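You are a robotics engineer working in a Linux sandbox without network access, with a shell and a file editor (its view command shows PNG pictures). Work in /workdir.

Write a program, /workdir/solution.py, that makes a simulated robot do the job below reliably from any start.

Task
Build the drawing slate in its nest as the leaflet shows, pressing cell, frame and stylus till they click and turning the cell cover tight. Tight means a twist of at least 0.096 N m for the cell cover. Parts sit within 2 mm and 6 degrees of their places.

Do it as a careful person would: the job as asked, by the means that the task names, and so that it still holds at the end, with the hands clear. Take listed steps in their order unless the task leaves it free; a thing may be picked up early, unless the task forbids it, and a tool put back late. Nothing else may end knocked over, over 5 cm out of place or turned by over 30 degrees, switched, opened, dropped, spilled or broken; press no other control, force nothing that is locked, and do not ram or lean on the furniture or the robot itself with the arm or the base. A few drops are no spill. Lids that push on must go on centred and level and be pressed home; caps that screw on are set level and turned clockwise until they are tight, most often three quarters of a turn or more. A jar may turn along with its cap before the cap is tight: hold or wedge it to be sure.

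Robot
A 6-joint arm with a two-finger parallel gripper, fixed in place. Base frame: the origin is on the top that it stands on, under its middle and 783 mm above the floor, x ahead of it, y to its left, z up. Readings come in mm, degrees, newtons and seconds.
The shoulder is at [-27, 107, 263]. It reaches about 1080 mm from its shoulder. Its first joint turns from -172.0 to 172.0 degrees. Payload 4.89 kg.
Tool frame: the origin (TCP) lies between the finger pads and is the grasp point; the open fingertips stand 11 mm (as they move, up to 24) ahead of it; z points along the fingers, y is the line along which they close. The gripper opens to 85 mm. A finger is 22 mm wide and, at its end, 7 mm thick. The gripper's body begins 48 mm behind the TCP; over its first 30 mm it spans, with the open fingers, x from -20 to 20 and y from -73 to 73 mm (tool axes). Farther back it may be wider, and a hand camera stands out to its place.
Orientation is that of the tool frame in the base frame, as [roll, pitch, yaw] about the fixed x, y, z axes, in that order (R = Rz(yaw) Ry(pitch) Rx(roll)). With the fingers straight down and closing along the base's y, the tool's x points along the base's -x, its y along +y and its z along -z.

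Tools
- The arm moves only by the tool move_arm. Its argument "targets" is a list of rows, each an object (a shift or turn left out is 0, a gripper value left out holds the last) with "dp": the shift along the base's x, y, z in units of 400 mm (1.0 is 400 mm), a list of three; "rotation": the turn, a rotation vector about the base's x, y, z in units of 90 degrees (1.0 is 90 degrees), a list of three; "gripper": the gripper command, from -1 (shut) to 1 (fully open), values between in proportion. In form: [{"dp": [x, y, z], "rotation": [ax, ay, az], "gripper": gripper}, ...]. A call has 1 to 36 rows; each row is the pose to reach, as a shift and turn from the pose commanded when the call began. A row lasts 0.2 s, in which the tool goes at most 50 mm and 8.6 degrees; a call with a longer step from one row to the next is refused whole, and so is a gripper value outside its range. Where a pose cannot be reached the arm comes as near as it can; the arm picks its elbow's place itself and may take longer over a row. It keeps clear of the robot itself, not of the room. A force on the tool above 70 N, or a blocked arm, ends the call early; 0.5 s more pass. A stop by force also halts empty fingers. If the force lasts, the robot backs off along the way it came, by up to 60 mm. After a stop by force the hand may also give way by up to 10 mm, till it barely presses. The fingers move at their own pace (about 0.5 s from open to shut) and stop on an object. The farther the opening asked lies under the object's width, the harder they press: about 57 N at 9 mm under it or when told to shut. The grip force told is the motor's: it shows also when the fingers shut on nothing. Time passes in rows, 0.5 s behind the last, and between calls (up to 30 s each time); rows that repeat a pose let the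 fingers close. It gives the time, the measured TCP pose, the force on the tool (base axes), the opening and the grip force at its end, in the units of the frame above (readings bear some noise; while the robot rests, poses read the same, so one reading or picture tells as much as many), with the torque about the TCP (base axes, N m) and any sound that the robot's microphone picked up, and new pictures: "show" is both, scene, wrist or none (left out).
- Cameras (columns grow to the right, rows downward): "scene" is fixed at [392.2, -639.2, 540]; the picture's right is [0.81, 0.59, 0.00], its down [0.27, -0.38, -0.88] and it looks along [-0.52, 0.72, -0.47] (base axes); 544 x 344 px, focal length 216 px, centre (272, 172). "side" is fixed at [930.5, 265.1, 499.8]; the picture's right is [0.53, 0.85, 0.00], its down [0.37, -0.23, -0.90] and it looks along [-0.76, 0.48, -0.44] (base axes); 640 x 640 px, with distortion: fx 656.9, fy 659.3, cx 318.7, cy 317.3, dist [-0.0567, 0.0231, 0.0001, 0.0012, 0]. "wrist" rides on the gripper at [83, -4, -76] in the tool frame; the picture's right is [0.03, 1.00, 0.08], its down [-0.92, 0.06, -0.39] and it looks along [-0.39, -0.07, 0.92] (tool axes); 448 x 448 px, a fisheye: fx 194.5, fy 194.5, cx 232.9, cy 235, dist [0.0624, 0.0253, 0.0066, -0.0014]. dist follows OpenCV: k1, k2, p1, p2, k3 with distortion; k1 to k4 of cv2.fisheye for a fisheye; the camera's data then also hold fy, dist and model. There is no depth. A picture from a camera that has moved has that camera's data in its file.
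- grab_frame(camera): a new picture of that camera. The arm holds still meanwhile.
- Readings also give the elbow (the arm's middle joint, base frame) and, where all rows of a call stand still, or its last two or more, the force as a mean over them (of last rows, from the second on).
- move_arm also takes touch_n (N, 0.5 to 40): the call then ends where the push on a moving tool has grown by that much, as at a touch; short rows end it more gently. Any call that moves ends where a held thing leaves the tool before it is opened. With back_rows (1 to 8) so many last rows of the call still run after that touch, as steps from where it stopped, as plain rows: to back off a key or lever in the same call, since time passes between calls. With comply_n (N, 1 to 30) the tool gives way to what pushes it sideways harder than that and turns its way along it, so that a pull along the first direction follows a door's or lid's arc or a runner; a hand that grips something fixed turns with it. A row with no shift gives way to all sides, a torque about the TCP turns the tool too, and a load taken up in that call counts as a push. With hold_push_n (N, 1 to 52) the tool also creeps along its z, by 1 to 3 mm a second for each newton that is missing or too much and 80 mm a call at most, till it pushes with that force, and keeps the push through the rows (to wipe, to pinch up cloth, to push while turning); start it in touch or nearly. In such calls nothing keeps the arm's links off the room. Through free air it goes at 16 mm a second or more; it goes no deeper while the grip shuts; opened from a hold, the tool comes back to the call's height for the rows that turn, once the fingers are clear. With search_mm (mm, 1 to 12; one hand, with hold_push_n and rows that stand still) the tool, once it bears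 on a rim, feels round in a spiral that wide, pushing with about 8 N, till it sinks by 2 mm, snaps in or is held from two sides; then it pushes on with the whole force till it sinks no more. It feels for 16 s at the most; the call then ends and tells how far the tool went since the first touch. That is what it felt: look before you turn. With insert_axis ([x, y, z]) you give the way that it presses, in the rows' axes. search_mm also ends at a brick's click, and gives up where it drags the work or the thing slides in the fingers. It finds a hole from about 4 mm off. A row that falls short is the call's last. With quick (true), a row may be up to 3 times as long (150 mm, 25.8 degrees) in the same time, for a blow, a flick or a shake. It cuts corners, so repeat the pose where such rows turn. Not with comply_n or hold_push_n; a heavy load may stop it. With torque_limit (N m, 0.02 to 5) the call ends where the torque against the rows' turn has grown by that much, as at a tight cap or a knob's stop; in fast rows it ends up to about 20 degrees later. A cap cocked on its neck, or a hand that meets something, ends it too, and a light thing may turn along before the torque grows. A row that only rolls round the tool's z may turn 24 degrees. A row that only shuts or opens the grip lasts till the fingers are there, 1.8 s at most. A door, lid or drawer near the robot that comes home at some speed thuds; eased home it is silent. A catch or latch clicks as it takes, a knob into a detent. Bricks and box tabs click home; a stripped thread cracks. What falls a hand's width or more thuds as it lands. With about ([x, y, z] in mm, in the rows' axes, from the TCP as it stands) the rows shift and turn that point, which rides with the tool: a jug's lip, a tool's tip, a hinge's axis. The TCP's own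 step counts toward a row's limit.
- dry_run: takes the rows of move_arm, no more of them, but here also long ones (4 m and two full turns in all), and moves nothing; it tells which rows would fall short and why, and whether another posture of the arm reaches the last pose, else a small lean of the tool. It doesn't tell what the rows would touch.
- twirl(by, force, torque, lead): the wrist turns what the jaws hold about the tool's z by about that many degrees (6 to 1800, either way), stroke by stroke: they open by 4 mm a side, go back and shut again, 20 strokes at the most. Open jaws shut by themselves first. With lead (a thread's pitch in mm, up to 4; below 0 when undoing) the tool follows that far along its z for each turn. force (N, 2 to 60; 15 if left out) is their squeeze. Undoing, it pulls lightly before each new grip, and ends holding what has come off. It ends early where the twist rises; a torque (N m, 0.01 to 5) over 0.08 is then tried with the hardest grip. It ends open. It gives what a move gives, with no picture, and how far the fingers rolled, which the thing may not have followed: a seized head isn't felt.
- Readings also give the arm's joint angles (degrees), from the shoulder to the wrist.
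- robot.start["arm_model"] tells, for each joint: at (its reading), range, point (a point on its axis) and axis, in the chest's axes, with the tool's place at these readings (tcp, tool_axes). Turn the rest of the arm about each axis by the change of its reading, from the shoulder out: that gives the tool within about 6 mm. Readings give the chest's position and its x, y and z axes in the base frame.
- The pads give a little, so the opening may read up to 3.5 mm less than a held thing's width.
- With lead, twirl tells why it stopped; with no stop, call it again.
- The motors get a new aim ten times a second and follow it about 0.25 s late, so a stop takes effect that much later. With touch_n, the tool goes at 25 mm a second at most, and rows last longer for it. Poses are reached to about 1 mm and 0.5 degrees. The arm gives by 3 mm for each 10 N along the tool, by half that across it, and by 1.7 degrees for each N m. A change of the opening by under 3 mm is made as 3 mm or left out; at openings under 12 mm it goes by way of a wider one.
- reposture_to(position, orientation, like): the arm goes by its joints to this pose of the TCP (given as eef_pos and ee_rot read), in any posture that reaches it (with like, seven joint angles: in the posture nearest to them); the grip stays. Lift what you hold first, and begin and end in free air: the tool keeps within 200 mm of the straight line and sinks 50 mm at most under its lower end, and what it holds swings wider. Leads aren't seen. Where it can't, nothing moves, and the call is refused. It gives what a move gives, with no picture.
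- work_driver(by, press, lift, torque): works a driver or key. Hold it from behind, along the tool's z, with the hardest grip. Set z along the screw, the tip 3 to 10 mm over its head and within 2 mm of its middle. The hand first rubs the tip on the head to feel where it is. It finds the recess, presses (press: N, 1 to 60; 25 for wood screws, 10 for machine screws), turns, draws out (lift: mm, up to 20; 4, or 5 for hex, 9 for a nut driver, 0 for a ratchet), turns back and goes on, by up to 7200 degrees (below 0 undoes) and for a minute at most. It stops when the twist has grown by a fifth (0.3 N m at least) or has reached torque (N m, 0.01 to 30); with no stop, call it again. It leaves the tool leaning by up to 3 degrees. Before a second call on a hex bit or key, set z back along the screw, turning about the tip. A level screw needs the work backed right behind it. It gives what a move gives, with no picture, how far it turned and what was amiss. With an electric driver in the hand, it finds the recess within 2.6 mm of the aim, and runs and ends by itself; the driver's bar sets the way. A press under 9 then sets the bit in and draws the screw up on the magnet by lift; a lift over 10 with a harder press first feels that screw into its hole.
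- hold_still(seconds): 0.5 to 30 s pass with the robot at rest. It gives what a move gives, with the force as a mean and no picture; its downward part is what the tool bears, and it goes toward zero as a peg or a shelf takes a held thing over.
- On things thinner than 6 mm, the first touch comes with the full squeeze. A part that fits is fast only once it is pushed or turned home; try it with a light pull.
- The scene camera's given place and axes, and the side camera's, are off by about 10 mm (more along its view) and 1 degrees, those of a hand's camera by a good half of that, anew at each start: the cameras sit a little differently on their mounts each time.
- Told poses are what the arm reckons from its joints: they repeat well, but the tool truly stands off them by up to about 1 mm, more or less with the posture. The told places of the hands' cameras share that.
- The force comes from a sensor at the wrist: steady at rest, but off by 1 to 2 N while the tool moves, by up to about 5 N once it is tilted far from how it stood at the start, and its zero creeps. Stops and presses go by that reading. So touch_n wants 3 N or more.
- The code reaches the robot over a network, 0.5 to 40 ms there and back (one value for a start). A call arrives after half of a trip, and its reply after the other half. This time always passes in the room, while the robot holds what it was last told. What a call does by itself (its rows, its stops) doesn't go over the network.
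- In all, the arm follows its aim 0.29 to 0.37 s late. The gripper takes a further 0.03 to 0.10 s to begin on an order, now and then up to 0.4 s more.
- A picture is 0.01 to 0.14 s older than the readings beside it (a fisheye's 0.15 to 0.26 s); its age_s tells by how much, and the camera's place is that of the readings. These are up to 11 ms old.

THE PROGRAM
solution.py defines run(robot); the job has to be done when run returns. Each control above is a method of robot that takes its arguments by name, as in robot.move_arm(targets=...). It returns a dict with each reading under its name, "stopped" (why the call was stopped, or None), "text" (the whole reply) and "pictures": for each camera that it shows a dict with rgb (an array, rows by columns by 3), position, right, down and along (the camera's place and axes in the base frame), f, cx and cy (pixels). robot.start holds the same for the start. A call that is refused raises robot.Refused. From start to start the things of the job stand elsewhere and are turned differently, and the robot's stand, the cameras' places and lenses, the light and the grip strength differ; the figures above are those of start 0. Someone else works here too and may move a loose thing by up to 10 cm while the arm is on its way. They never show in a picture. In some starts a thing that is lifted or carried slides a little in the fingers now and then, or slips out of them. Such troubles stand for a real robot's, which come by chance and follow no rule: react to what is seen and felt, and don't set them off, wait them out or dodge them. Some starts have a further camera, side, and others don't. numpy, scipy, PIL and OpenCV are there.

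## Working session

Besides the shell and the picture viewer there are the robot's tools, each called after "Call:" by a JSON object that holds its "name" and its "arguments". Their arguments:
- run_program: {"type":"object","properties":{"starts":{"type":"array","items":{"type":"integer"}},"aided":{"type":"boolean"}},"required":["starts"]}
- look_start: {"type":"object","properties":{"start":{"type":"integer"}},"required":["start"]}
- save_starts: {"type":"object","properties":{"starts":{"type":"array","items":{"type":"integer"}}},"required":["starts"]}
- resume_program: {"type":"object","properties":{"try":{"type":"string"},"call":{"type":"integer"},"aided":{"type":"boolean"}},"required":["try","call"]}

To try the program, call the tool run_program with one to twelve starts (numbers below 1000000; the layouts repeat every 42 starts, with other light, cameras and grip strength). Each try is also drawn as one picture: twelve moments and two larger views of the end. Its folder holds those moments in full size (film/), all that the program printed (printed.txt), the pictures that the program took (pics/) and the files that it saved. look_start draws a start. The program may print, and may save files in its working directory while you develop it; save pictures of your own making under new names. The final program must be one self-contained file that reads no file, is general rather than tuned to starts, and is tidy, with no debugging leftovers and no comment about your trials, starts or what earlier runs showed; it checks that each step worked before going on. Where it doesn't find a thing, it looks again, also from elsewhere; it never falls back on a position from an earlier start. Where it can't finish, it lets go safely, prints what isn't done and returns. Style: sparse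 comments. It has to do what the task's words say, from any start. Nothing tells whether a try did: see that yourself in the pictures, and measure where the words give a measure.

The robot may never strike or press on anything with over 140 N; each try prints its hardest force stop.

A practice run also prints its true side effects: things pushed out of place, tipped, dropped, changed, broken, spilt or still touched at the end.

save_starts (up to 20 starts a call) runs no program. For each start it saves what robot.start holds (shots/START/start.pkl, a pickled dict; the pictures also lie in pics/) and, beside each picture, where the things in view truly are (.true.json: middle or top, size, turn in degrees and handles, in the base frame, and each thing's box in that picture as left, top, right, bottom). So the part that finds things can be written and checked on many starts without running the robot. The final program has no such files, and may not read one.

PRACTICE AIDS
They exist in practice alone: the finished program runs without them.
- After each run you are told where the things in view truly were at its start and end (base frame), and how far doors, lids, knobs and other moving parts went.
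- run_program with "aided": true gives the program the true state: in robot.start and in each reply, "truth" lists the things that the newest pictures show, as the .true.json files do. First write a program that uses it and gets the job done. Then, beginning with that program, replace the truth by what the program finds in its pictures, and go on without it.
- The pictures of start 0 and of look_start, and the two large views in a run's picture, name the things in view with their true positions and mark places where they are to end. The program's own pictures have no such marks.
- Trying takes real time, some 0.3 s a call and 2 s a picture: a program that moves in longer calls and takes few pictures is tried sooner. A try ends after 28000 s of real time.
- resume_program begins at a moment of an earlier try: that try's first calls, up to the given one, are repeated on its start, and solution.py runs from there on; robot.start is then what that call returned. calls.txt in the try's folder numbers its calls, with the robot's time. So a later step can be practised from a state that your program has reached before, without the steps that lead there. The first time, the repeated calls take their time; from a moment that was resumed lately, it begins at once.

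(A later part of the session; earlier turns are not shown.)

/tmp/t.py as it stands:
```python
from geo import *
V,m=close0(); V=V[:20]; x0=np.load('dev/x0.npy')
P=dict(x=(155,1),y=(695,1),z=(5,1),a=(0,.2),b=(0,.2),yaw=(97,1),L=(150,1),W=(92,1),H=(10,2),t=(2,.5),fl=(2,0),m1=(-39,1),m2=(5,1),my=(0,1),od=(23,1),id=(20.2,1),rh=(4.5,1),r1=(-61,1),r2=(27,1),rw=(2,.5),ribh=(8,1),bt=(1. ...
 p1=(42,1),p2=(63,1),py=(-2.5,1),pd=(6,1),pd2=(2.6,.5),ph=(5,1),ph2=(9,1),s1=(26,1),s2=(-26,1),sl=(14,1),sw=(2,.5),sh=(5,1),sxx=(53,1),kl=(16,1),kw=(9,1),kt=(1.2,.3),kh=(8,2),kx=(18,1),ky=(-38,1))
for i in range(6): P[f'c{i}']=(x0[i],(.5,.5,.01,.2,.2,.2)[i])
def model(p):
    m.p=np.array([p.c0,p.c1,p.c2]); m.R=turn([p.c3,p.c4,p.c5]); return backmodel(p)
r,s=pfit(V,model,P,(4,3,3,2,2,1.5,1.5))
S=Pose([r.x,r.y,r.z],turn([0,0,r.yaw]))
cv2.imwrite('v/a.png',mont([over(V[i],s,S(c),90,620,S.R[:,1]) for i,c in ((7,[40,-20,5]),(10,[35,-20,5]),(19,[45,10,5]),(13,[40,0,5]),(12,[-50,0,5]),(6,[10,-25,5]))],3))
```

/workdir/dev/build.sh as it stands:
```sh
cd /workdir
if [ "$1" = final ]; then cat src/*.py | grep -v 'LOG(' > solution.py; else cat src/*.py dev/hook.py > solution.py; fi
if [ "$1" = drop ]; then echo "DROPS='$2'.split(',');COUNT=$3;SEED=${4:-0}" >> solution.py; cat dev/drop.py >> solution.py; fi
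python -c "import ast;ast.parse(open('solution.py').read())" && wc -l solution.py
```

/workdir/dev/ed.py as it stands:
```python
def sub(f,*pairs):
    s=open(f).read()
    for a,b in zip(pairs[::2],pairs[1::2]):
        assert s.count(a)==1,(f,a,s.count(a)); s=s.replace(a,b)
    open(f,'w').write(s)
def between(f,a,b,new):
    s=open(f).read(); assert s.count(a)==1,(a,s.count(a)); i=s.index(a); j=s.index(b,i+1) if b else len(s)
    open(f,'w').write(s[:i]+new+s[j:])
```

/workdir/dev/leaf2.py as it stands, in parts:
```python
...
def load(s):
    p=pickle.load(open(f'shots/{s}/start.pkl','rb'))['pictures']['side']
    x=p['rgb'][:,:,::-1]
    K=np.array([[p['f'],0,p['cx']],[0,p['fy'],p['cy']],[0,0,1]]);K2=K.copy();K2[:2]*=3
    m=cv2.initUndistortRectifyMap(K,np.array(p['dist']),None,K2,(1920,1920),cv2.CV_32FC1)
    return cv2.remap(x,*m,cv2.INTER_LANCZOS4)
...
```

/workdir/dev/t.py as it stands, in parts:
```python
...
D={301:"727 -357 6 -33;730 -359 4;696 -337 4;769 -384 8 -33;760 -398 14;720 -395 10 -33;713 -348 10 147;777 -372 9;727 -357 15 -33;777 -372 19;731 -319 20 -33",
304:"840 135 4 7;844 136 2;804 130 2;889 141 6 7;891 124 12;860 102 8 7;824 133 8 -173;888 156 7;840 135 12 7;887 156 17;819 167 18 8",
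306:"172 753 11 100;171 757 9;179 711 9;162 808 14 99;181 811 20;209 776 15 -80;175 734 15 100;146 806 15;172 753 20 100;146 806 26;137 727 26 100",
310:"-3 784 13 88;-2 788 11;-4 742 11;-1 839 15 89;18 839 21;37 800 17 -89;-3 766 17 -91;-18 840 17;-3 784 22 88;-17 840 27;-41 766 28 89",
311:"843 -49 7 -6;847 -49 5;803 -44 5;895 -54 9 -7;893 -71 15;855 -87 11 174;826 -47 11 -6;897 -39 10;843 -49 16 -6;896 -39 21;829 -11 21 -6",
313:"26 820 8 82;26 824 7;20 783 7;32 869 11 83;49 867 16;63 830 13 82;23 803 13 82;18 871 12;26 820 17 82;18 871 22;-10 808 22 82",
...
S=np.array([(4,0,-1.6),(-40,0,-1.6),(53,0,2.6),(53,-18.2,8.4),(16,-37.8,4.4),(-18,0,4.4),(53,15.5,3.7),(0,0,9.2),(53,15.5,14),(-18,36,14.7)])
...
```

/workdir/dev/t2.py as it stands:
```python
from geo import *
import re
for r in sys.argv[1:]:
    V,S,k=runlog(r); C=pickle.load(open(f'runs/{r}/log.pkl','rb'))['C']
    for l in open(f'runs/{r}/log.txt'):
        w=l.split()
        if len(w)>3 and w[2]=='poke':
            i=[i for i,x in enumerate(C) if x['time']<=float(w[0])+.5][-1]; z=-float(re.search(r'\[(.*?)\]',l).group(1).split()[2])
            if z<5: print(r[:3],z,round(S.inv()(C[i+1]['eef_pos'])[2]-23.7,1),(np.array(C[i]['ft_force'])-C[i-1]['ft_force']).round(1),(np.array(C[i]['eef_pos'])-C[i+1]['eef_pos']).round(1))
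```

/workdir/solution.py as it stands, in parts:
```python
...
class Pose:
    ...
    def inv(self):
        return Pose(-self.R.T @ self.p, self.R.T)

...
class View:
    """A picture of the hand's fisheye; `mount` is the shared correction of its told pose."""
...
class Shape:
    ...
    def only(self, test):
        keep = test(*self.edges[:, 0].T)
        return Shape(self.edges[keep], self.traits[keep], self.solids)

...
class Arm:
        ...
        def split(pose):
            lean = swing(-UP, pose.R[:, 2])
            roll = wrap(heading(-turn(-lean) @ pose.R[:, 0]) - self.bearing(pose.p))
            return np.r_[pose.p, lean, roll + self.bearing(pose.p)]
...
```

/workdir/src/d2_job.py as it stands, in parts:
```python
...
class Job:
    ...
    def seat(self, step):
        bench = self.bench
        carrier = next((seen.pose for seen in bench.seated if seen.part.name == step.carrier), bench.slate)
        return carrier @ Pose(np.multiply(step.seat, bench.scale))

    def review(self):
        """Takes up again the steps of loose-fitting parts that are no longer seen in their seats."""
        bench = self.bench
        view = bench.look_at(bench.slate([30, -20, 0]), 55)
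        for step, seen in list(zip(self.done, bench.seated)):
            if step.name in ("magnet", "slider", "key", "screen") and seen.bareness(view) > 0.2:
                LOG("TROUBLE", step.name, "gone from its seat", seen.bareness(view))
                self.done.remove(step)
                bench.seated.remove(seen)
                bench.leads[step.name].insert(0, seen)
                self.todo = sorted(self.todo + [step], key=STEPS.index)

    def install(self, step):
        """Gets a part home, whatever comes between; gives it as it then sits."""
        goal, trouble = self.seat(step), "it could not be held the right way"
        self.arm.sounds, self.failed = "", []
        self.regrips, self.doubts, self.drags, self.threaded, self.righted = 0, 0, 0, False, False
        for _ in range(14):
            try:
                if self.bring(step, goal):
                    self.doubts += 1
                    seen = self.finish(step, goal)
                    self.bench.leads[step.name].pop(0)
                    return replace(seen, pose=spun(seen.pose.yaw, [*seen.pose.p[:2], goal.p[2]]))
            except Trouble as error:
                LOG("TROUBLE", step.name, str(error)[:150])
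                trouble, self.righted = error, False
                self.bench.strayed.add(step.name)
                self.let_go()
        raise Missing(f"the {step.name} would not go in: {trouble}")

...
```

View /workdir/v/a.png

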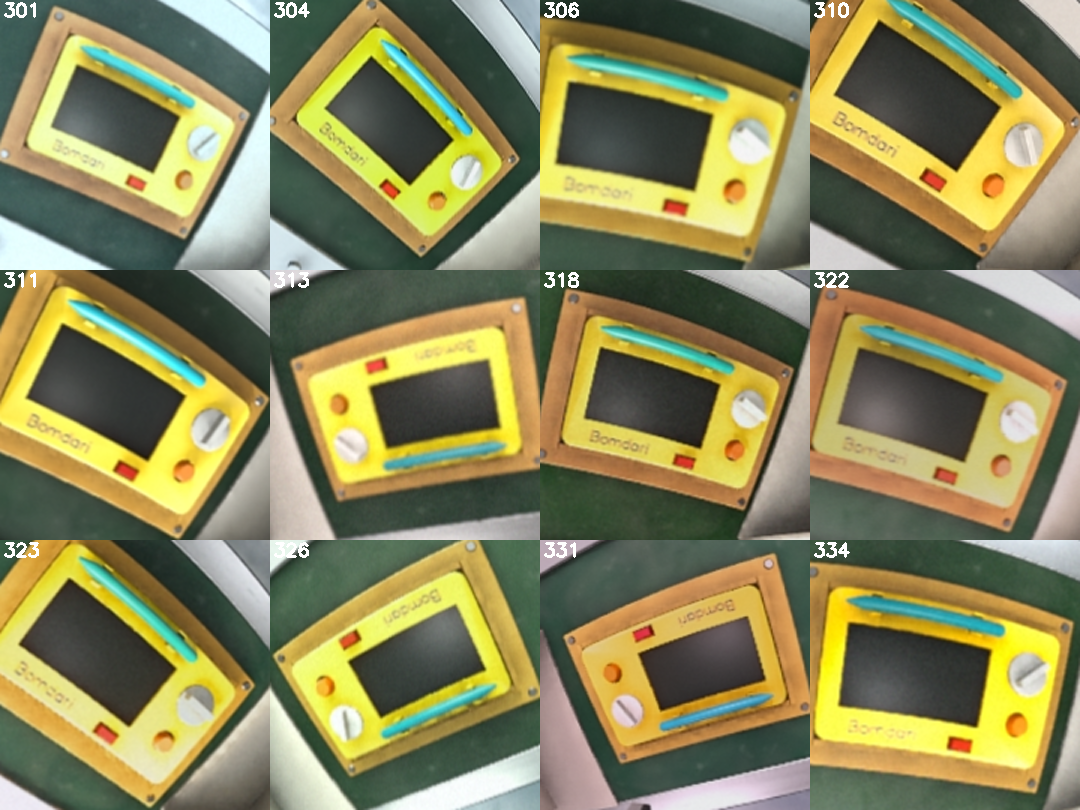

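```bash
cd /workdir && sed -n '1,15p' dev/t.py > dev/t2.py && cat >> dev/t2.py <<'E'
G={'__name__':'__main__'}; exec(open('solution.py').read(),G); Pose,View=G['Pose'],G['View']
lens=Pose([83,-4,-76],G['Rotation'].from_matrix(np.c_[[.03,1,.08],[-.92,.06,-.39],[-.39,-.07,.92]]).as_matrix())
seats=dict(m1=(-40,0),m2=(4,0),bd=(50,0),c=(53,15.5),key=(53,-18),sl=(16,-38),sc=(-18,0),rest=(-18,26),rail=(-12,-35),rail2=(-12,37))
for s,t in D.items():
    r=[list(map(float,x.split())) for x in t.split(';')]; S=G['spun'](r[0][3],r[0][:3])
    fs=sorted(glob.glob(f'runs/073_start{s}/pics/*wrist.png'),key=lambda f:int(f.split('/')[-1].split('_')[0]))
    I=np.array([cv2.GaussianBlur(cv2.imread(f),(5,5),0) for f in fs]).astype(np.float32); d=abs(I-np.median(I,0)).sum(-1)
    m=(np.percentile(d,60,0)<45)&(np.median(I,0).max(-1)<110); m[:270]=m[350:]=m[:,:100]=m[:,370:]=False
    c=(d[:,m]>45).mean(1); out=[]
    for f,ci in zip(fs,c):
        j=json.load(open(f[:-3]+'json')); T=Pose(j['position'],np.c_[j['right'],j['down'],j['along']])@lens.inv(); p=S.inv()(T([0,0,24]))
        n=int(f.split('/')[-1].split('_')[0]); out.append((n,p,T,j,f))
    seq=[]
    for a,b in zip(out[15:],out[16:]):
        if b[0]-a[0]>4 and a[1][2]<32:
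            n=min(seats,key=lambda n:np.hypot(*(a[1][:2]-seats[n]))); seq.append(n if np.hypot(*(a[1][:2]-seats[n]))<22 else '[%d,%d]'%tuple(a[1][:2]))
    print(s,' '.join(x for i,x in enumerate(seq) if x[0]=='[' or seq[i-1]!=x))
    if s==326:
        V=[View(dict(j,rgb=cv2.imread(f)[...,::-1].copy()),T,85,Pose(),1.0) for n,p,T,j,f in out[-4:-1]]; P=G['make_parts'](.94)
        for v in V:
            fr,mf=G['refine']([v],P['frame'].shape,S@Pose([0,0,2]),(5,5,1,2),reaches=(16,10,6,4,3,2,1.5))
            ky,mk=G['refine']([v],P['key'].shape.only(lambda x,y,z:z>9),fr@Pose(np.array([53,-18.2,-.8])*.94),(2,0,0,0))
            print('   key off its hole',(fr.inv()(ky.p)-np.array([53,-18.2,-.8])*.94).round(1)[:2],mf.round(2),mk.round(2))
E
python dev/t2.py
```

```text
301 [33,-141] m1 [-75,-118] m2 [-188,-103] c bd [112,-139] c [-30,-108] sl [-117,-175] key [-310,-99] sc [-130,38] m1 [33,-195] c [-368,30] rail2
304 [23,-125] rest [-72,-147] m2 [-187,-6] [-192,-36] c [131,-135] c [-106,-27] sl [-60,-75] bd [-291,-22] rest [-317,-66] [-258,-50] rail2 [169,-112] c [-159,-174] rail2
306 [158,-147] sc [63,-157] m2 [73,4] [-43,-167] bd [-109,-156] [41,-208] [74,-30] [-323,-93] m2 [-267,71] [96,-201] [-6,-90]
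310 [44,-120] rest [153,-121] [15,21] [17,20] [26,10] [-167,-65] [-210,-85] c [-51,-149] [30,15] [50,39] [-95,-105] [27,-17] key [-76,-93] m2 sl [76,-6] [-296,-58] rest [-320,77] [80,-207] c [-128,7]
311 [62,-185] rest [186,-159] [-33,47] [24,18] [23,16] [-195,-34] c [-27,-181] [79,8] [77,4] [37,111] key [46,-100] c [78,-14] [-300,-57] m2 [-279,51] m2 [76,6] [-408,-17]
313 [65,-145] rest [-35,-152] [16,19] rail2 [-185,45] [-171,-70] [-207,-100] c [27,0] [157,-125] rest c [72,-190] [27,-14] key [81,-119] bd key [-286,-52] rest [-221,82] [6,53] [68,-66] c [-402,-42]
318 [166,-145] sc [52,-163] m2 [-198,-102] c [-51,-160] bd [-91,66] sc rail2 sl [-90,43] sc rest key [-313,-79] m2 [-184,34] [9,41] [-5,-185] bd [-118,-80] rail2 [41,-110]
322 [46,-149] sc [-51,-161] m2 [-201,-66] c [122,-119] c bd [184,-108] sl [145,-197] bd key [-315,-45] m2 [-163,54] rest [64,-202] c [-219,-175] rest
323 [44,-142] m1 [-84,-138] m2 [-188,-50] [-203,-79] c [144,-148] bd [83,-90] sl [203,-180] bd [-323,-49] rest [-265,41] rail [46,-198] bd [-174,-65] rail2 [75,-92]
326 [-64,-142] [-75,-157] sc [21,-163] m2 [-178,-96] [-208,-107] bd c [119,-153] bd [-116,-188] sl [121,1] sc key [-291,-108] m2 [-224,73] [-67,15] [167,-191] bd [-121,24] rail2
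   key off its hole [-0.5  1.5] [0.4] [0.08]
   key off its hole [-1.   1.3] [0.56] [0.74]
   key off its hole [-0.2  1.5] [0.41] [0.26]
331 [37,-154] m1 [138,-139] m2 [-160,-90] bd [-64,-141] c [-55,-80] sl [25,-195] bd key [-254,-99] m2 [-300,-226] rail2 [203,-143] bd c [-154,-161] rail2
334 [37,-154] m1 [-65,-148] m2 [-218,-103] bd [150,-145] rest c [44,-181] sl [-76,-105] key [-327,-104] sc [-339,18] sl [-14,-110] c [-338,-171] rail2
```

```bash
cd /workdir && cat > dev/e.py <<'E'
from ed import *
sub('src/d2_job.py','''                trouble, self.righted = error, False
''','''                print(f"Trying the {step.name} again: {error}.")
                trouble, self.righted = error, False
''','''                self.done.remove(step)
''','''                print(f"Trying the {step.name} again: it is no longer seen in its seat.")
                self.done.remove(step)
''')
E
python dev/e.py && cp -r src bak/src_074 && sh dev/build.sh final && python dev/unused.py; awk 'length>120' solution.py; grep -c -E "LOG|truth|open\(|pickle" solution.py; cp dev/t.py dev/endcheck.py
```

```text
1690 solution.py
0
```

Call:
{"name": "run_program", "arguments": {"starts": [4203,4204,4206,4209,4225,4226,4227,4230,4231,4233,4234,4239]}}

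```text
start 4203: the program ran to its end; ended at 897 s after 498 calls; force stops 0; side effects: none; picture: runs/074_start4203/film.png
truly, at the start (base frame, mm): round magnet middle [777.0, -63.0, 14.0], turned 24.0 degrees; round magnet middle [948.0, 52.0, 14.0], turned 41.0 degrees; slate circuit board middle [622.0, -76.0, 15.0], turned -144.0 degrees; erase key middle [983.0, 69.0, 11.0], turned -82.0 degrees; lock slider middle [661.0, 24.0, 8.0], turned -137.0 degrees; screen panel middle [522.0, -133.0, 15.0], turned -167.0 degrees; coin cell middle [859.0, -6.0, 13.0], turned 14.0 degrees; slate frame middle [499.0, -13.0, 19.0], turned -71.0 degrees; cell cover middle [958.0, -7.0, 6.0], turned -149.0 degrees; stylus middle [712.0, -140.0, 3.0], turned 62.0 degrees; slate parts board middle [548.0, -79.0, 8.0], turned 27.0 degrees
truly, at the end (base frame, mm): round magnet middle [748.0, 97.0, 12.0], turned 88.0 degrees; round magnet middle [712.0, 76.0, 12.0], turned 90.0 degrees; slate circuit board middle [787.0, 121.0, 16.0], turned 31.0 degrees; erase key middle [796.0, 106.0, 21.0], turned -94.0 degrees; lock slider middle [775.0, 72.0, 17.0], turned -150.0 degrees; screen panel middle [730.0, 86.0, 17.0], turned -149.0 degrees; coin cell middle [779.0, 133.0, 17.0], turned 36.0 degrees; slate frame middle [744.0, 95.0, 22.0], turned 31.0 degrees; cell cover middle [779.0, 133.0, 27.0], turned 114.0 degrees; stylus middle [712.0, 115.0, 27.0], turned 31.0 degrees; slate back middle [744.0, 95.0, 13.0], turned 31.0 degrees; small parts board middle [880.0, 10.0, 6.0], turned 33.0 degrees; slate parts board middle [548.0, -79.0, 8.0], turned 27.0 degrees; slate leaflet middle [1016.0, 278.0, 131.0], turned 30.0 degrees; battery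 middle [449.0, 237.0, 9.0], turned -145.0 degrees; toy handle number two middle [443.0, 246.0, 6.0], turned -145.0 degrees

start 4204: the program ran to its end; ended at 945 s after 509 calls; force stops 0; side effects: none; picture: runs/074_start4204/film.png
truly, at the start (base frame, mm): round magnet middle [927.0, 32.0, 14.0], turned -176.0 degrees; round magnet middle [823.0, 24.0, 14.0], turned -158.0 degrees; slate circuit board middle [624.0, 126.0, 14.0], turned -161.0 degrees; erase key middle [808.0, 72.0, 5.0], turned 172.0 degrees; lock slider middle [694.0, 135.0, 7.0], turned -126.0 degrees; screen panel middle [517.0, 86.0, 14.0], turned -149.0 degrees; coin cell middle [725.0, 12.0, 13.0], turned 18.0 degrees; slate frame middle [538.0, 212.0, 13.0], turned 136.0 degrees; cell cover middle [961.0, -22.0, 5.0], turned 165.0 degrees; stylus middle [572.0, -54.0, 2.0], turned 0.0 degrees
truly, at the end (base frame, mm): round magnet middle [800.0, 164.0, 11.0], turned -133.0 degrees; round magnet middle [758.0, 159.0, 11.0], turned -121.0 degrees; slate circuit board middle [847.0, 168.0, 15.0], turned 6.0 degrees; erase key middle [849.0, 151.0, 21.0], turned 167.0 degrees; lock slider middle [815.0, 128.0, 17.0], turned -174.0 degrees; screen panel middle [779.0, 161.0, 17.0], turned -174.0 degrees; coin cell middle [846.0, 183.0, 16.0], turned 156.0 degrees; slate frame middle [796.0, 163.0, 21.0], turned 6.0 degrees; cell cover middle [846.0, 183.0, 26.0], turned 75.0 degrees; stylus middle [776.0, 196.0, 27.0], turned 6.0 degrees; small parts board middle [850.0, 28.0, 5.0], turned 7.0 degrees; slate back middle [796.0, 163.0, 12.0], turned 6.0 degrees; slate parts board middle [545.0, 136.0, 7.0], turned 20.0 degrees; slate leaflet middle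 [1103.0, 204.0, 127.0], turned 1.0 degrees; battery middle [591.0, 418.0, 8.0], turned -170.0 degrees; toy handle number two middle [589.0, 429.0, 4.0], turned -170.0 degrees

start 4206: the program ran to its end; ended at 956 s after 511 calls; force stops 0; side effects: none; picture: runs/074_start4206/film.png
truly, at the start (base frame, mm): round magnet middle [658.0, 43.0, 9.0], turned -147.0 degrees; round magnet middle [741.0, 100.0, 9.0], turned -157.0 degrees; slate circuit board middle [548.0, 12.0, 9.0], turned 39.0 degrees; erase key middle [799.0, 125.0, 5.0], turned -133.0 degrees; lock slider middle [683.0, 130.0, 2.0], turned 75.0 degrees; screen panel middle [477.0, -61.0, 9.0], turned 25.0 degrees; coin cell middle [819.0, 163.0, 8.0], turned -165.0 degrees; slate frame middle [453.0, 81.0, 8.0], turned -39.0 degrees; cell cover middle [771.0, 58.0, 0.0], turned -72.0 degrees; stylus middle [498.0, -159.0, 3.0], turned 87.0 degrees; front shell middle [493.0, 505.0, 4.0], turned 37.0 degrees; battery middle [533.0, 526.0, 4.0], turned -141.0 degrees; toy handle number three middle [526.0, 535.0, 0.0], turned -141.0 degrees; battery middle [317.0, 277.0, 4.0], turned -132.0 degrees; toy handle number two middle [308.0, 285.0, 0.0], turned -132.0 degrees; battery lead middle [277.0, 286.0, 11.0]
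truly, at the end (base frame, mm): round magnet middle [610.0, 178.0, 6.0], turned -90.0 degrees; round magnet middle [639.0, 207.0, 6.0], turned -99.0 degrees; slate circuit board middle [671.0, 238.0, 10.0], turned 44.0 degrees; erase key middle [683.0, 227.0, 15.0], turned -164.0 degrees; lock slider middle [671.0, 189.0, 11.0], turned 43.0 degrees; screen panel middle [624.0, 193.0, 11.0], turned 44.0 degrees; coin cell middle [661.0, 249.0, 11.0], turned -168.0 degrees; slate frame middle [636.0, 204.0, 16.0], turned 44.0 degrees; cell cover middle [662.0, 248.0, 20.0], turned -17.0 degrees; stylus middle [601.0, 217.0, 21.0], turned 44.0 degrees; small parts board middle [758.0, 118.0, 0.0], turned 38.0 degrees; slate back middle [636.0, 204.0, 7.0], turned 44.0 degrees; slate parts board middle [482.0, -11.0, 2.0], turned 48.0 degrees; slate leaflet middle [858.0, 430.0, 127.0], turned 47.0 degrees; battery middle [317.0, 277.0, 4.0], turned -132.0 degrees; toy handle number two middle [308.0, 285.0, 0.0], turned -132.0 degrees

start 4209: the program ran to its end; ended at 991 s after 511 calls; force stops 0; side effects: none; picture: runs/074_start4209/film.png
truly, at the start (base frame, mm): round magnet middle [195.0, 637.0, 7.0], turned 94.0 degrees; round magnet middle [196.0, 746.0, 7.0], turned 115.0 degrees; slate circuit board middle [104.0, 557.0, 8.0], turned 54.0 degrees; erase key middle [255.0, 890.0, -2.0], turned 28.0 degrees; lock slider middle [191.0, 622.0, 6.0], turned -10.0 degrees; screen panel middle [93.0, 436.0, 8.0], turned -97.0 degrees; coin cell middle [195.0, 855.0, 6.0], turned -107.0 degrees; slate frame middle [-44.0, 481.0, 13.0], turned 63.0 degrees; cell cover middle [208.0, 781.0, 4.0], turned -105.0 degrees; stylus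 middle [156.0, 536.0, 2.0], turned -85.0 degrees; slate parts board middle [56.0, 486.0, 1.0], turned 84.0 degrees; small parts board middle [193.0, 772.0, -2.0], turned 89.0 degrees
truly, at the end (base frame, mm): round magnet middle [42.0, 736.0, 5.0], turned 94.0 degrees; round magnet middle [40.0, 690.0, 5.0], turned 143.0 degrees; slate circuit board middle [47.0, 788.0, 10.0], turned 86.0 degrees; erase key middle [66.0, 786.0, 16.0], turned 67.0 degrees; lock slider middle [83.0, 746.0, 11.0], turned 86.0 degrees; screen panel middle [41.0, 713.0, 11.0], turned -94.0 degrees; coin cell middle [30.0, 789.0, 11.0], turned 142.0 degrees; slate frame middle [42.0, 732.0, 16.0], turned 86.0 degrees; cell cover middle [30.0, 789.0, 22.0], turned -81.0 degrees; stylus middle [3.0, 716.0, 22.0], turned 86.0 degrees; slate back middle [42.0, 732.0, 7.0], turned 86.0 degrees; small parts board middle [193.0, 772.0, -2.0], turned 89.0 degrees; slate parts board middle [56.0, 486.0, 1.0], turned 84.0 degrees; battery middle [-243.0, 573.0, 1.0], turned -90.0 degrees; toy handle number two middle [-255.0, 573.0, -3.0], turned -90.0 degrees; front shell middle [-266.0, 860.0, 1.0], turned 79.0 degrees

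start 4225: the program ran to its end; ended at 925 s after 560 calls; force stops 0; side effects: none; picture: runs/074_start4225/film.png
truly, at the start (base frame, mm): round magnet middle [929.0, 275.0, 12.0], turned -129.0 degrees; round magnet middle [866.0, 204.0, 12.0], turned 27.0 degrees; slate circuit board middle [598.0, 90.0, 12.0], turned 33.0 degrees; erase key middle [817.0, 273.0, 3.0], turned -79.0 degrees; lock slider middle [702.0, -13.0, 5.0], turned -23.0 degrees; screen panel middle [524.0, 13.0, 12.0], turned -108.0 degrees; coin cell middle [789.0, 135.0, 11.0], turned -113.0 degrees; slate frame middle [428.0, 80.0, 14.0], turned 47.0 degrees; cell cover middle [733.0, 151.0, 3.0], turned 109.0 degrees; stylus middle [668.0, -5.0, 1.0], turned 37.0 degrees; toy handle number two middle [383.0, 348.0, 3.0], turned -132.0 degrees; battery middle [392.0, 340.0, 7.0], turned -132.0 degrees; front shell middle [568.0, 567.0, 7.0], turned 37.0 degrees; front shell middle [355.0, 314.0, 7.0], turned 46.0 degrees; battery middle [608.0, 588.0, 7.0], turned -141.0 degrees; toy handle number three middle [601.0, 597.0, 3.0], turned -141.0 degrees
truly, at the end (base frame, mm): round magnet middle [681.0, 242.0, 13.0], turned -76.0 degrees; round magnet middle [711.0, 271.0, 13.0], turned 79.0 degrees; slate circuit board middle [745.0, 302.0, 17.0], turned 44.0 degrees; erase key middle [756.0, 289.0, 20.0], turned -96.0 degrees; lock slider middle [744.0, 252.0, 15.0], turned 44.0 degrees; screen panel middle [697.0, 256.0, 18.0], turned -136.0 degrees; coin cell middle [735.0, 312.0, 19.0], turned -92.0 degrees; slate frame middle [709.0, 267.0, 23.0], turned 44.0 degrees; cell cover middle [733.0, 151.0, 3.0], turned 109.0 degrees; stylus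 middle [668.0, -5.0, 1.0], turned 37.0 degrees; slate back middle [708.0, 268.0, 14.0], turned 44.0 degrees; small parts board middle [881.0, 220.0, 3.0], turned 44.0 degrees; slate leaflet middle [930.0, 502.0, 124.0], turned 41.0 degrees; slate parts board middle [534.0, 64.0, 5.0], turned 47.0 degrees; battery middle [608.0, 588.0, 7.0], turned -141.0 degrees; front shell middle [568.0, 567.0, 7.0], turned 37.0 degrees
Trying the frame again: the frame is not down on its seat.
Trying the frame again: the frame is not down on its seat.
Trying the frame again: the frame is not down on its seat.
Trying the frame again: the frame is not down on its seat.
Trying the frame again: the frame is not down on its seat.
Trying the frame again: the frame is not down on its seat.
Trying the frame again: the frame is not down on its seat.
Trying the frame again: the frame is not down on its seat.
Trying the frame again: the frame is not down on its seat.
Trying the frame again: the frame is not down on its seat.
Trying the frame again: the frame is not down on its seat.
Trying the frame again: the frame is not down on its seat.
Trying the frame again: the frame is not down on its seat.
Trying the frame again: the frame is not down on its seat.
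Stopped: the frame would not go in: the frame is not down on its seat. Not done: frame, cover, stylus.

start 4226: the program ran to its end; ended at 916 s after 504 calls; force stops 0; side effects: none; picture: runs/074_start4226/film.png
truly, at the start (base frame, mm): round magnet middle [231.0, 866.0, 14.0], turned -116.0 degrees; round magnet middle [215.0, 763.0, 14.0], turned 69.0 degrees; slate circuit board middle [123.0, 541.0, 16.0], turned 77.0 degrees; erase key middle [192.0, 609.0, 6.0], turned -148.0 degrees; lock slider middle [276.0, 855.0, 8.0], turned -166.0 degrees; screen panel middle [101.0, 418.0, 15.0], turned -93.0 degrees; coin cell middle [196.0, 664.0, 13.0], turned -128.0 degrees; slate frame middle [-54.0, 498.0, 15.0], turned -109.0 degrees; cell cover middle [138.0, 696.0, 8.0], turned -128.0 degrees; stylus middle [188.0, 365.0, 9.0], turned -83.0 degrees; slate parts board middle [77.0, 470.0, 8.0], turned 81.0 degrees
truly, at the end (base frame, mm): round magnet middle [71.0, 773.0, 12.0], turned -44.0 degrees; round magnet middle [63.0, 729.0, 12.0], turned 145.0 degrees; slate circuit board middle [80.0, 821.0, 17.0], turned 80.0 degrees; erase key middle [98.0, 818.0, 22.0], turned -171.0 degrees; lock slider middle [111.0, 778.0, 18.0], turned -100.0 degrees; screen panel middle [68.0, 750.0, 18.0], turned -100.0 degrees; coin cell middle [64.0, 824.0, 18.0], turned -106.0 degrees; slate frame middle [71.0, 769.0, 23.0], turned 80.0 degrees; cell cover middle [65.0, 824.0, 28.0], turned -82.0 degrees; stylus middle [31.0, 757.0, 29.0], turned 80.0 degrees; slate back middle [71.0, 769.0, 14.0], turned 80.0 degrees; small parts board middle [215.0, 789.0, 5.0], turned 81.0 degrees; slate parts board middle [77.0, 470.0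, 8.0], turned 81.0 degrees; slate leaflet middle [107.0, 1091.0, 123.0], turned 79.0 degrees; battery middle [-230.0, 640.0, 9.0], turned -96.0 degrees; toy handle number two middle [-241.0, 642.0, 5.0], turned -96.0 degrees

start 4227: the program ran to its end; ended at 897 s after 497 calls; force stops 0; side effects: none; picture: runs/074_start4227/film.png
truly, at the start (base frame, mm): round magnet middle [708.0, 54.0, 12.0], turned -138.0 degrees; round magnet middle [786.0, 106.0, 12.0], turned 37.0 degrees; slate circuit board middle [588.0, 6.0, 13.0], turned -111.0 degrees; erase key middle [784.0, 168.0, 2.0], turned -61.0 degrees; lock slider middle [691.0, 90.0, 5.0], turned 42.0 degrees; screen panel middle [493.0, -65.0, 13.0], turned 48.0 degrees; coin cell middle [862.0, 163.0, 11.0], turned 52.0 degrees; slate frame middle [459.0, 116.0, 10.0], turned -43.0 degrees; cell cover middle [921.0, 138.0, 3.0], turned -72.0 degrees; stylus middle [528.0, -149.0, 6.0], turned -142.0 degrees; slate back middle [662.0, 188.0, 11.0], turned 42.0 degrees; slate parts board middle [506.0, -5.0, 5.0], turned 38.0 degrees; small parts board middle [804.0, 120.0, 2.0], turned 37.0 degrees; battery middle [345.0, 269.0, 6.0], turned -134.0 degrees
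truly, at the end (base frame, mm): round magnet middle [665.0, 191.0, 9.0], turned -65.0 degrees; round magnet middle [631.0, 160.0, 9.0], turned 94.0 degrees; slate circuit board middle [703.0, 226.0, 14.0], turned 42.0 degrees; erase key middle [716.0, 212.0, 20.0], turned -109.0 degrees; lock slider middle [701.0, 170.0, 16.0], turned 42.0 degrees; screen panel middle [648.0, 175.0, 16.0], turned 42.0 degrees; coin cell middle [692.0, 238.0, 15.0], turned 44.0 degrees; slate frame middle [662.0, 188.0, 21.0], turned 42.0 degrees; cell cover middle [692.0, 238.0, 26.0], turned -120.0 degrees; stylus middle [623.0, 204.0, 27.0], turned 42.0 degrees; slate back middle [662.0, 188.0, 11.0], turned 42.0 degrees; small parts board middle [804.0, 120.0, 2.0], turned 37.0 degrees; slate parts board middle [506.0, -5.0, 5.0], turned 38.0 degrees; slate leaflet middle [901.0, 401.0, 123.0], turned 41.0 degrees; battery middle [345.0, 269.0, 6.0], turned -134.0 degrees; toy handle number two middle [337.0, 277.0, 2.0], turned -134.0 degrees

start 4230: the program ran to its end; ended at 1116 s after 593 calls; force stops 0; side effects: none; picture: runs/074_start4230/film.png
truly, at the start (base frame, mm): round magnet middle [820.0, -61.0, 12.0], turned 1.0 degrees; round magnet middle [1011.0, -55.0, 12.0], turned -13.0 degrees; slate circuit board middle [644.0, 20.0, 11.0], turned 1.0 degrees; erase key middle [961.0, -62.0, 8.0], turned -38.0 degrees; lock slider middle [884.0, 1.0, 4.0], turned -156.0 degrees; screen panel middle [535.0, 3.0, 11.0], turned 7.0 degrees; coin cell middle [912.0, -62.0, 11.0], turned 12.0 degrees; slate frame middle [672.0, 159.0, 6.0], turned 103.0 degrees; cell cover middle [942.0, -118.0, 2.0], turned -109.0 degrees; stylus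 middle [625.0, -123.0, 0.0], turned 168.0 degrees; front shell middle [610.0, 338.0, 6.0], turned 5.0 degrees; battery middle [655.0, 334.0, 6.0], turned -173.0 degrees; toy handle number two middle [654.0, 346.0, 2.0], turned -173.0 degrees; foam tray middle [445.0, 662.0, 21.0], turned -174.0 degrees
truly, at the end (base frame, mm): round magnet middle [811.0, 69.0, 8.0], turned 1.0 degrees; round magnet middle [852.0, 71.0, 8.0], turned 16.0 degrees; slate circuit board middle [899.0, 74.0, 12.0], turned 3.0 degrees; erase key middle [900.0, 56.0, 18.0], turned 133.0 degrees; lock slider middle [866.0, 36.0, 14.0], turned -177.0 degrees; screen panel middle [832.0, 70.0, 14.0], turned 3.0 degrees; coin cell middle [898.0, 88.0, 13.0], turned 33.0 degrees; slate frame middle [849.0, 71.0, 18.0], turned 3.0 degrees; cell cover middle [898.0, 88.0, 23.0], turned 152.0 degrees; stylus middle [830.0, 105.0, 24.0], turned 3.0 degrees; slate back middle [849.0, 71.0, 10.0], turned 3.0 degrees; small parts board middle [938.0, -59.0, 3.0], turned 1.0 degrees; slate parts board middle [573.0, 44.0, 4.0], turned 5.0 degrees; slate leaflet middle [1143.0, 101.0, 119.0], turned 6.0 degrees; toy handle number two middle [654.0, 346.0, 2.0], turned -173.0 degrees; front shell middle [610.0, 338.0, 6.0], turned 5.0 degrees
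Trying the screen again: it slipped out of the fingers.
Trying the screen again: the screen is not down on its seat.
Trying the cover again: it slipped out of the fingers.

start 4231: the program ran to its end; ended at 922 s after 491 calls; force stops 0; side effects: none; picture: runs/074_start4231/film.png
truly, at the start (base frame, mm): round magnet middle [863.0, 87.0, 10.0], turned -144.0 degrees; round magnet middle [791.0, 26.0, 10.0], turned 45.0 degrees; slate circuit board middle [568.0, -54.0, 10.0], turned -153.0 degrees; erase key middle [666.0, 10.0, 1.0], turned 171.0 degrees; lock slider middle [897.0, 113.0, 9.0], turned 18.0 degrees; screen panel middle [483.0, -121.0, 10.0], turned 45.0 degrees; coin cell middle [716.0, -38.0, 9.0], turned -129.0 degrees; slate frame middle [471.0, 5.0, 14.0], turned -142.0 degrees; cell cover middle [713.0, 53.0, 1.0], turned -49.0 degrees; stylus middle [810.0, -16.0, -1.0], turned 42.0 degrees; slate parts board middle [495.0, -69.0, 3.0], turned 36.0 degrees; small parts board middle [805.0, 41.0, 1.0], turned 40.0 degrees
truly, at the end (base frame, mm): round magnet middle [675.0, 134.0, 7.0], turned -92.0 degrees; round magnet middle [641.0, 109.0, 7.0], turned 113.0 degrees; slate circuit board middle [713.0, 162.0, 11.0], turned 37.0 degrees; erase key middle [723.0, 149.0, 17.0], turned 173.0 degrees; lock slider middle [706.0, 112.0, 13.0], turned 37.0 degrees; screen panel middle [658.0, 122.0, 13.0], turned 37.0 degrees; coin cell middle [704.0, 174.0, 12.0], turned -127.0 degrees; slate frame middle [672.0, 132.0, 17.0], turned 37.0 degrees; cell cover middle [704.0, 174.0, 22.0], turned -101.0 degrees; stylus middle [638.0, 149.0, 23.0], turned 37.0 degrees; slate back middle [672.0, 132.0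, 9.0], turned 37.0 degrees; small parts board middle [805.0, 41.0, 1.0], turned 40.0 degrees; slate parts board middle [495.0, -69.0, 3.0], turned 36.0 degrees; slate leaflet middle [928.0, 337.0, 131.0], turned 37.0 degrees; battery middle [364.0, 241.0, 4.0], turned -139.0 degrees; toy handle number two middle [356.0, 249.0, 1.0], turned -139.0 degrees

start 4233: the program ran to its end; ended at 915 s after 477 calls; force stops 0; side effects: none; picture: runs/074_start4233/film.png
truly, at the start (base frame, mm): round magnet middle [612.0, -396.0, 6.0], turned 163.0 degrees; round magnet middle [698.0, -447.0, 6.0], turned 167.0 degrees; slate circuit board middle [558.0, -242.0, 7.0], turned -20.0 degrees; erase key middle [653.0, -227.0, -3.0], turned -15.0 degrees; lock slider middle [699.0, -502.0, -1.0], turned -108.0 degrees; screen panel middle [457.0, -186.0, 7.0], turned -32.0 degrees; coin cell middle [786.0, -501.0, 5.0], turned -40.0 degrees; slate frame middle [565.0, -124.0, 10.0], turned 169.0 degrees; cell cover middle [697.0, -386.0, -2.0], turned 116.0 degrees; stylus middle [476.0, -296.0, 1.0], turned 99.0 degrees; slate parts board middle [515.0, -179.0, 0.0], turned -32.0 degrees; small parts board middle [720.0, -463.0, -3.0], turned -30.0 degrees; slate back middle [752.0, -320.0, 5.0], turned -31.0 degrees
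truly, at the end (base frame, mm): round magnet middle [755.0, -322.0, 4.0], turned -138.0 degrees; round magnet middle [719.0, -300.0, 4.0], turned -135.0 degrees; slate circuit board middle [795.0, -346.0, 8.0], turned -31.0 degrees; erase key middle [786.0, -361.0, 13.0], turned -60.0 degrees; lock slider middle [746.0, -359.0, 9.0], turned -31.0 degrees; screen panel middle [737.0, -311.0, 9.0], turned -31.0 degrees; coin cell middle [802.0, -333.0, 9.0], turned -104.0 degrees; slate frame middle [752.0, -320.0, 14.0], turned -31.0 degrees; cell cover middle [803.0, -333.0, 19.0], turned -179.0 degrees; stylus middle [755.0, -281.0, 19.0], turned -31.0 degrees; slate back middle [752.0, -320.0, 5.0], turned -31.0 degrees; small parts board middle [720.0, -463.0, -3.0], turned -30.0 degrees; slate parts board middle [515.0, -179.0, 0.0], turned -32.0 degrees; battery middle [736.0, 7.0, 1.0], turned 153.0 degrees; toy handle number two middle [741.0, 17.0, -3.0], turned 153.0 degrees; front shell middle [701.0, 35.0, 1.0], turned -29.0 degrees

start 4234: the program ran to its end; ended at 967 s after 511 calls; force stops 0; side effects: none; picture: runs/074_start4234/film.png
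truly, at the start (base frame, mm): round magnet middle [517.0, -534.0, 10.0], turned -46.0 degrees; round magnet middle [584.0, -596.0, 10.0], turned 137.0 degrees; slate circuit board middle [430.0, -347.0, 10.0], turned 138.0 degrees; erase key middle [675.0, -543.0, 0.0], turned -175.0 degrees; lock slider middle [520.0, -560.0, 9.0], turned 175.0 degrees; screen panel middle [345.0, -274.0, 10.0], turned 155.0 degrees; coin cell middle [658.0, -655.0, 9.0], turned 143.0 degrees; slate frame middle [426.0, -134.0, 7.0], turned -116.0 degrees; cell cover middle [542.0, -473.0, 1.0], turned -172.0 degrees; stylus middle [609.0, -231.0, -2.0], turned 150.0 degrees; slate parts board middle [404.0, -278.0, 3.0], turned -42.0 degrees; slate back middle [664.0, -436.0, 8.0], turned -41.0 degrees; front shell middle [676.0, -78.0, 4.0], turned -39.0 degrees
truly, at the end (base frame, mm): round magnet middle [666.0, -439.0, 7.0], turned 2.0 degrees; round magnet middle [633.0, -410.0, 7.0], turned -174.0 degrees; slate circuit board middle [703.0, -470.0, 11.0], turned -41.0 degrees; erase key middle [692.0, -483.0, 17.0], turned -140.0 degrees; lock slider middle [651.0, -475.0, 13.0], turned 140.0 degrees; screen panel middle [650.0, -425.0, 13.0], turned 139.0 degrees; coin cell middle [713.0, -458.0, 12.0], turned 169.0 degrees; slate frame middle [663.0, -436.0, 18.0], turned -41.0 degrees; cell cover middle [713.0, -459.0, 22.0], turned -145.0 degrees; stylus middle [673.0, -397.0, 23.0], turned -40.0 degrees; slate back middle [663.0, -436.0, 8.0], turned -41.0 degrees; small parts board middle [605.0, -612.0, 1.0], turned -41.0 degrees; slate parts board middle [404.0, -278.0, 3.0], turned -42.0 degrees; slate leaflet middle [926.0, -636.0, 126.0], turned -42.0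 degrees; battery middle [705.0, -112.0, 4.0], turned 143.0 degrees; toy handle number two middle [712.0, -103.0, 0.0], turned 143.0 degrees

start 4239: the program ran to its end; ended at 880 s after 461 calls; force stops 0; side effects: none; picture: runs/074_start4239/film.png
truly, at the start (base frame, mm): round magnet middle [741.0, 37.0, 9.0], turned 14.0 degrees; round magnet middle [831.0, 64.0, 9.0], turned 8.0 degrees; slate circuit board middle [629.0, 85.0, 11.0], turned -6.0 degrees; erase key middle [998.0, 49.0, 0.0], turned -54.0 degrees; lock slider middle [876.0, 159.0, 11.0], turned -53.0 degrees; screen panel middle [507.0, 83.0, 10.0], turned -175.0 degrees; coin cell middle [924.0, 87.0, 8.0], turned 6.0 degrees; slate frame middle [557.0, 240.0, 10.0], turned 118.0 degrees; cell cover middle [876.0, 68.0, 7.0], turned -173.0 degrees; stylus middle [487.0, -16.0, 4.0], turned 169.0 degrees; front shell middle [516.0, 449.0, 4.0], turned 11.0 degrees; battery middle [561.0, 451.0, 4.0], turned -167.0 degrees; toy handle number two middle [558.0, 462.0, 0.0], turned -167.0 degrees; foam tray middle [317.0, 754.0, 19.0], turned -168.0 degrees
truly, at the end (base frame, mm): round magnet middle [786.0, 210.0, 7.0], turned 25.0 degrees; round magnet middle [741.0, 202.0, 7.0], turned 77.0 degrees; slate circuit board middle [837.0, 218.0, 12.0], turned 9.0 degrees; erase key middle [840.0, 199.0, 18.0], turned -74.0 degrees; lock slider middle [804.0, 172.0, 14.0], turned -171.0 degrees; screen panel middle [763.0, 206.0, 14.0], turned -171.0 degrees; coin cell middle [834.0, 234.0, 13.0], turned 9.0 degrees; slate frame middle [782.0, 209.0, 19.0], turned 9.0 degrees; cell cover middle [834.0, 234.0, 24.0], turned -145.0 degrees; stylus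 middle [757.0, 244.0, 24.0], turned 9.0 degrees; slate back middle [782.0, 209.0, 9.0], turned 9.0 degrees; small parts board middle [855.0, 65.0, 0.0], turned 14.0 degrees; slate parts board middle [555.0, 118.0, 3.0], turned 3.0 degrees; battery middle [561.0, 451.0, 4.0], turned -167.0 degrees; toy handle number two middle [558.0, 462.0, 0.0], turned -167.0 degrees; front shell middle [516.0, 449.0, 4.0], turned 11.0 degrees
```

```bash
cd /workdir; cat > dev/t2.py <<'E'
import numpy as np,glob,json,cv2
G={'__name__':'__main__'}; exec(open('runs/074_start4225/solution.py').read(),G); Pose=G['Pose']
lens=Pose([83,-4,-76],G['Rotation'].from_matrix(np.c_[[.03,1,.08],[-.92,.06,-.39],[-.39,-.07,.92]]).as_matrix())
S=G['spun'](44,[708,268,4]); T={int(l.split()[0]):l.split()[1] for l in open('runs/074_start4225/calls.txt')}
fs=sorted(glob.glob('runs/074_start4225/pics/*wrist.png'),key=lambda f:int(f.split('/')[-1].split('_')[0]))
calls=[int(l.split()[0]) for l in open('runs/074_start4225/calls.txt') if 'grab' in l]
o=[]
for f,c in zip(fs[1:],calls):
    j=json.load(open(f[:-3]+'json')); q=Pose(j['position'],np.c_[j['right'],j['down'],j['along']])@lens.inv()
    if 500<float(T[c])<640: o.append('%s c%d t%s %s'%(f.split('/')[-1][:3],c,T[c],S.inv()(q([0,0,24])).round().astype(int).tolist()))
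print('; '.join(o))
E
python dev/t2.py
```

```text
321 c281 t509.4 [71, -17, 46]; 323 c283 t513.0 [1, 2, 46]; 331 c291 t526.4 [83, -96, 34]; 333 c293 t529.8 [-268, -4, 59]; 335 c295 t531.9 [-316, 56, 59]; 338 c297 t535.5 [-338, 41, 26]; 353 c312 t559.5 [-7, -21, 30]; 361 c319 t573.0 [69, -58, 59]; 363 c321 t575.1 [17, -2, 59]; 380 c337 t603.7 [70, -58, 59]; 382 c339 t606.0 [19, 2, 59]; 384 c341 t608.4 [70, -59, 59]; 386 c343 t610.4 [19, -3, 60]; 398 c354 t628.6 [69, -56, 58]; 400 c356 t630.9 [17, 3, 59]; 402 c358 t633.3 [70, -59, 58]; 404 c360 t635.4 [18, -2, 58]
```

```bash
cd /workdir && awk '$1>=312 && $1<=338{printf "%s:%s ",$1,$2}' runs/074_start4225/calls.txt; python - <<'E'
import numpy as np,json,cv2
ims=[]
for n in (331,361,363,353,380,382):
    f=f'/workdir/runs/074_start4225/pics/{n}_wrist.png'; j=json.load(open(f[:-3]+'json')); v=np.array([j['right'],j['down'],j['along']])@(np.array([708,268,18])-j['position'])
    th=np.arctan2(np.hypot(*v[:2]),v[2]); u=v[:2]/np.hypot(*v[:2])*th*j['f']*(1+.06*th*th)+[j['cx'],j['cy']]
    im=cv2.resize(cv2.getRectSubPix(cv2.imread(f),(250,250),tuple(map(float,u))),(330,330),interpolation=cv2.INTER_CUBIC)
    cv2.putText(im,str(n),(3,16),0,.6,(255,255,255),2); ims.append(im)
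cv2.imwrite('/workdir/v/a.png',np.vstack([np.hstack(ims[:3]),np.hstack(ims[3:])]))
E
```

```text
312:559.5 313:563.7 314:564.9 315:566.5 316:568.4 317:569.7 318:573.0 319:573.0 320:575.1 321:575.1 322:578.4 323:580.7 324:582.5 325:584.4 326:586.2 327:588.1 328:589.9 329:591.8 330:593.6 331:595.1 332:597.0 333:597.8 334:599.3 335:600.5 336:603.7 337:603.7 338:606.0 
```

View /workdir/v/a.png

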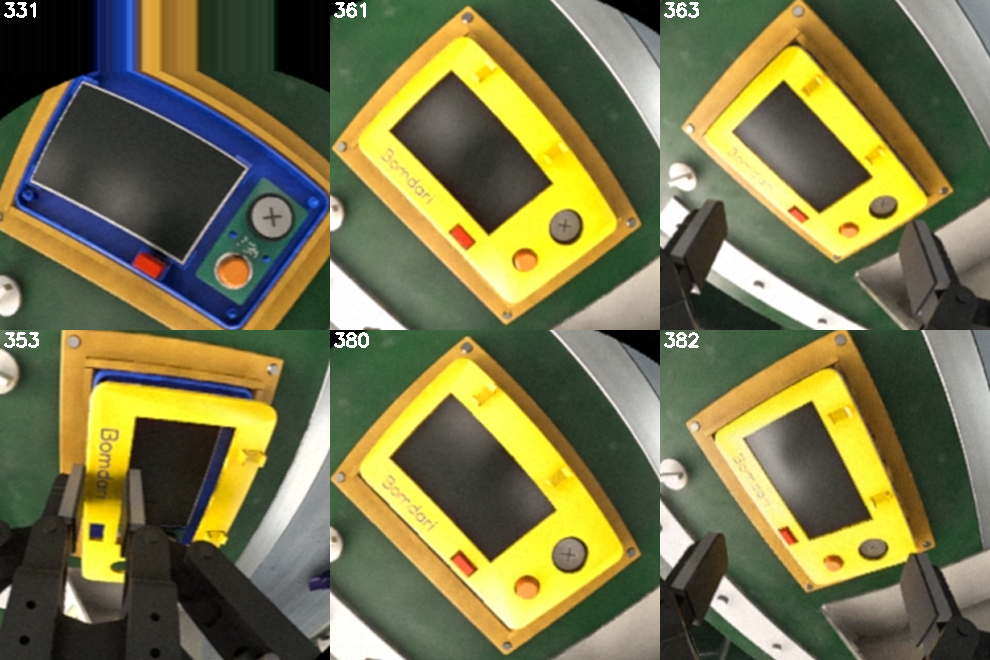

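```bash
cd /workdir && cat > solution.py <<'E'
def run(robot):
    r=robot.start
    print({k:r.get(k) for k in ('time','eef_pos','ee_rot','ft_force','moment','finger_gap','grasp_force','stopped','heard')})
    r=robot.grab_frame(camera="wrist")
    print([(t['name'],t['centre'],t['tilt']) for t in r["truth"] if t["name"] in ("slate back","slate frame")])
E
```

```text
(no output)
```

Call:
{"name": "resume_program", "arguments": {"try": "074_start4225", "call": 328, "aided": true}}

```text
start 4225: the program ran to its end; ended at 590 s after 1 calls; force stops 0; side effects: slate frame is still touched; picture: runs/075_start4225/film.png
truly, at the start (base frame, mm): round magnet middle [929.0, 275.0, 12.0], turned -129.0 degrees; round magnet middle [866.0, 204.0, 12.0], turned 27.0 degrees; slate circuit board middle [598.0, 90.0, 12.0], turned 33.0 degrees; erase key middle [817.0, 273.0, 3.0], turned -79.0 degrees; lock slider middle [702.0, -13.0, 5.0], turned -23.0 degrees; screen panel middle [524.0, 13.0, 12.0], turned -108.0 degrees; coin cell middle [789.0, 135.0, 11.0], turned -113.0 degrees; slate frame middle [428.0, 80.0, 14.0], turned 47.0 degrees; cell cover middle [733.0, 151.0, 3.0], turned 109.0 degrees; stylus middle [668.0, -5.0, 1.0], turned 37.0 degrees; toy handle number two middle [383.0, 348.0, 3.0], turned -132.0 degrees; battery middle [392.0, 340.0, 7.0], turned -132.0 degrees; front shell middle [568.0, 567.0, 7.0], turned 37.0 degrees; front shell middle [355.0, 314.0, 7.0], turned 46.0 degrees; battery middle [608.0, 588.0, 7.0], turned -141.0 degrees; toy handle number three middle [601.0, 597.0, 3.0], turned -141.0 degrees
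truly, at the end (base frame, mm): round magnet middle [684.0, 241.0, 9.0], turned -77.0 degrees; round magnet middle [713.0, 269.0, 9.0], turned 78.0 degrees; slate circuit board middle [746.0, 300.0, 13.0], turned 44.0 degrees; erase key middle [758.0, 288.0, 18.0], turned -95.0 degrees; lock slider middle [745.0, 251.0, 14.0], turned 43.0 degrees; screen panel middle [698.0, 255.0, 14.0], turned -136.0 degrees; coin cell middle [736.0, 310.0, 14.0], turned -91.0 degrees; slate frame middle [711.0, 266.0, 20.0], turned 44.0 degrees; cell cover middle [733.0, 151.0, 3.0], turned 109.0 degrees; stylus middle [668.0, -5.0, 1.0], turned 37.0 degrees; slate back middle [710.0, 266.0, 10.0], turned 44.0 degrees; small parts board middle [881.0, 220.0, 3.0], turned 44.0 degrees; slate parts board middle [534.0, 64.0, 5.0], turned 47.0 degrees; battery middle [392.0, 340.0, 7.0], turned -132.0 degrees; slate leaflet middle [930.0, 502.0, 124.0], turned 41.0 degrees; toy handle number two middle [383.0, 348.0, 3.0], turned -132.0 degrees
{'time': 589.9, 'eef_pos': [706.6, 262.0, 38.9], 'ee_rot': [-180.0, 0.1, -136.2], 'ft_force': [-9.0, -3.8, 27.2], 'moment': [0.05, 0.23, -0.03], 'finger_gap': 58.5, 'grasp_force': 9.4, 'stopped': None, 'heard': None}
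[('slate frame', [711.0, 266.0, 20.0], 0), ('slate back', [710.0, 266.0, 10.0], 0)]
```

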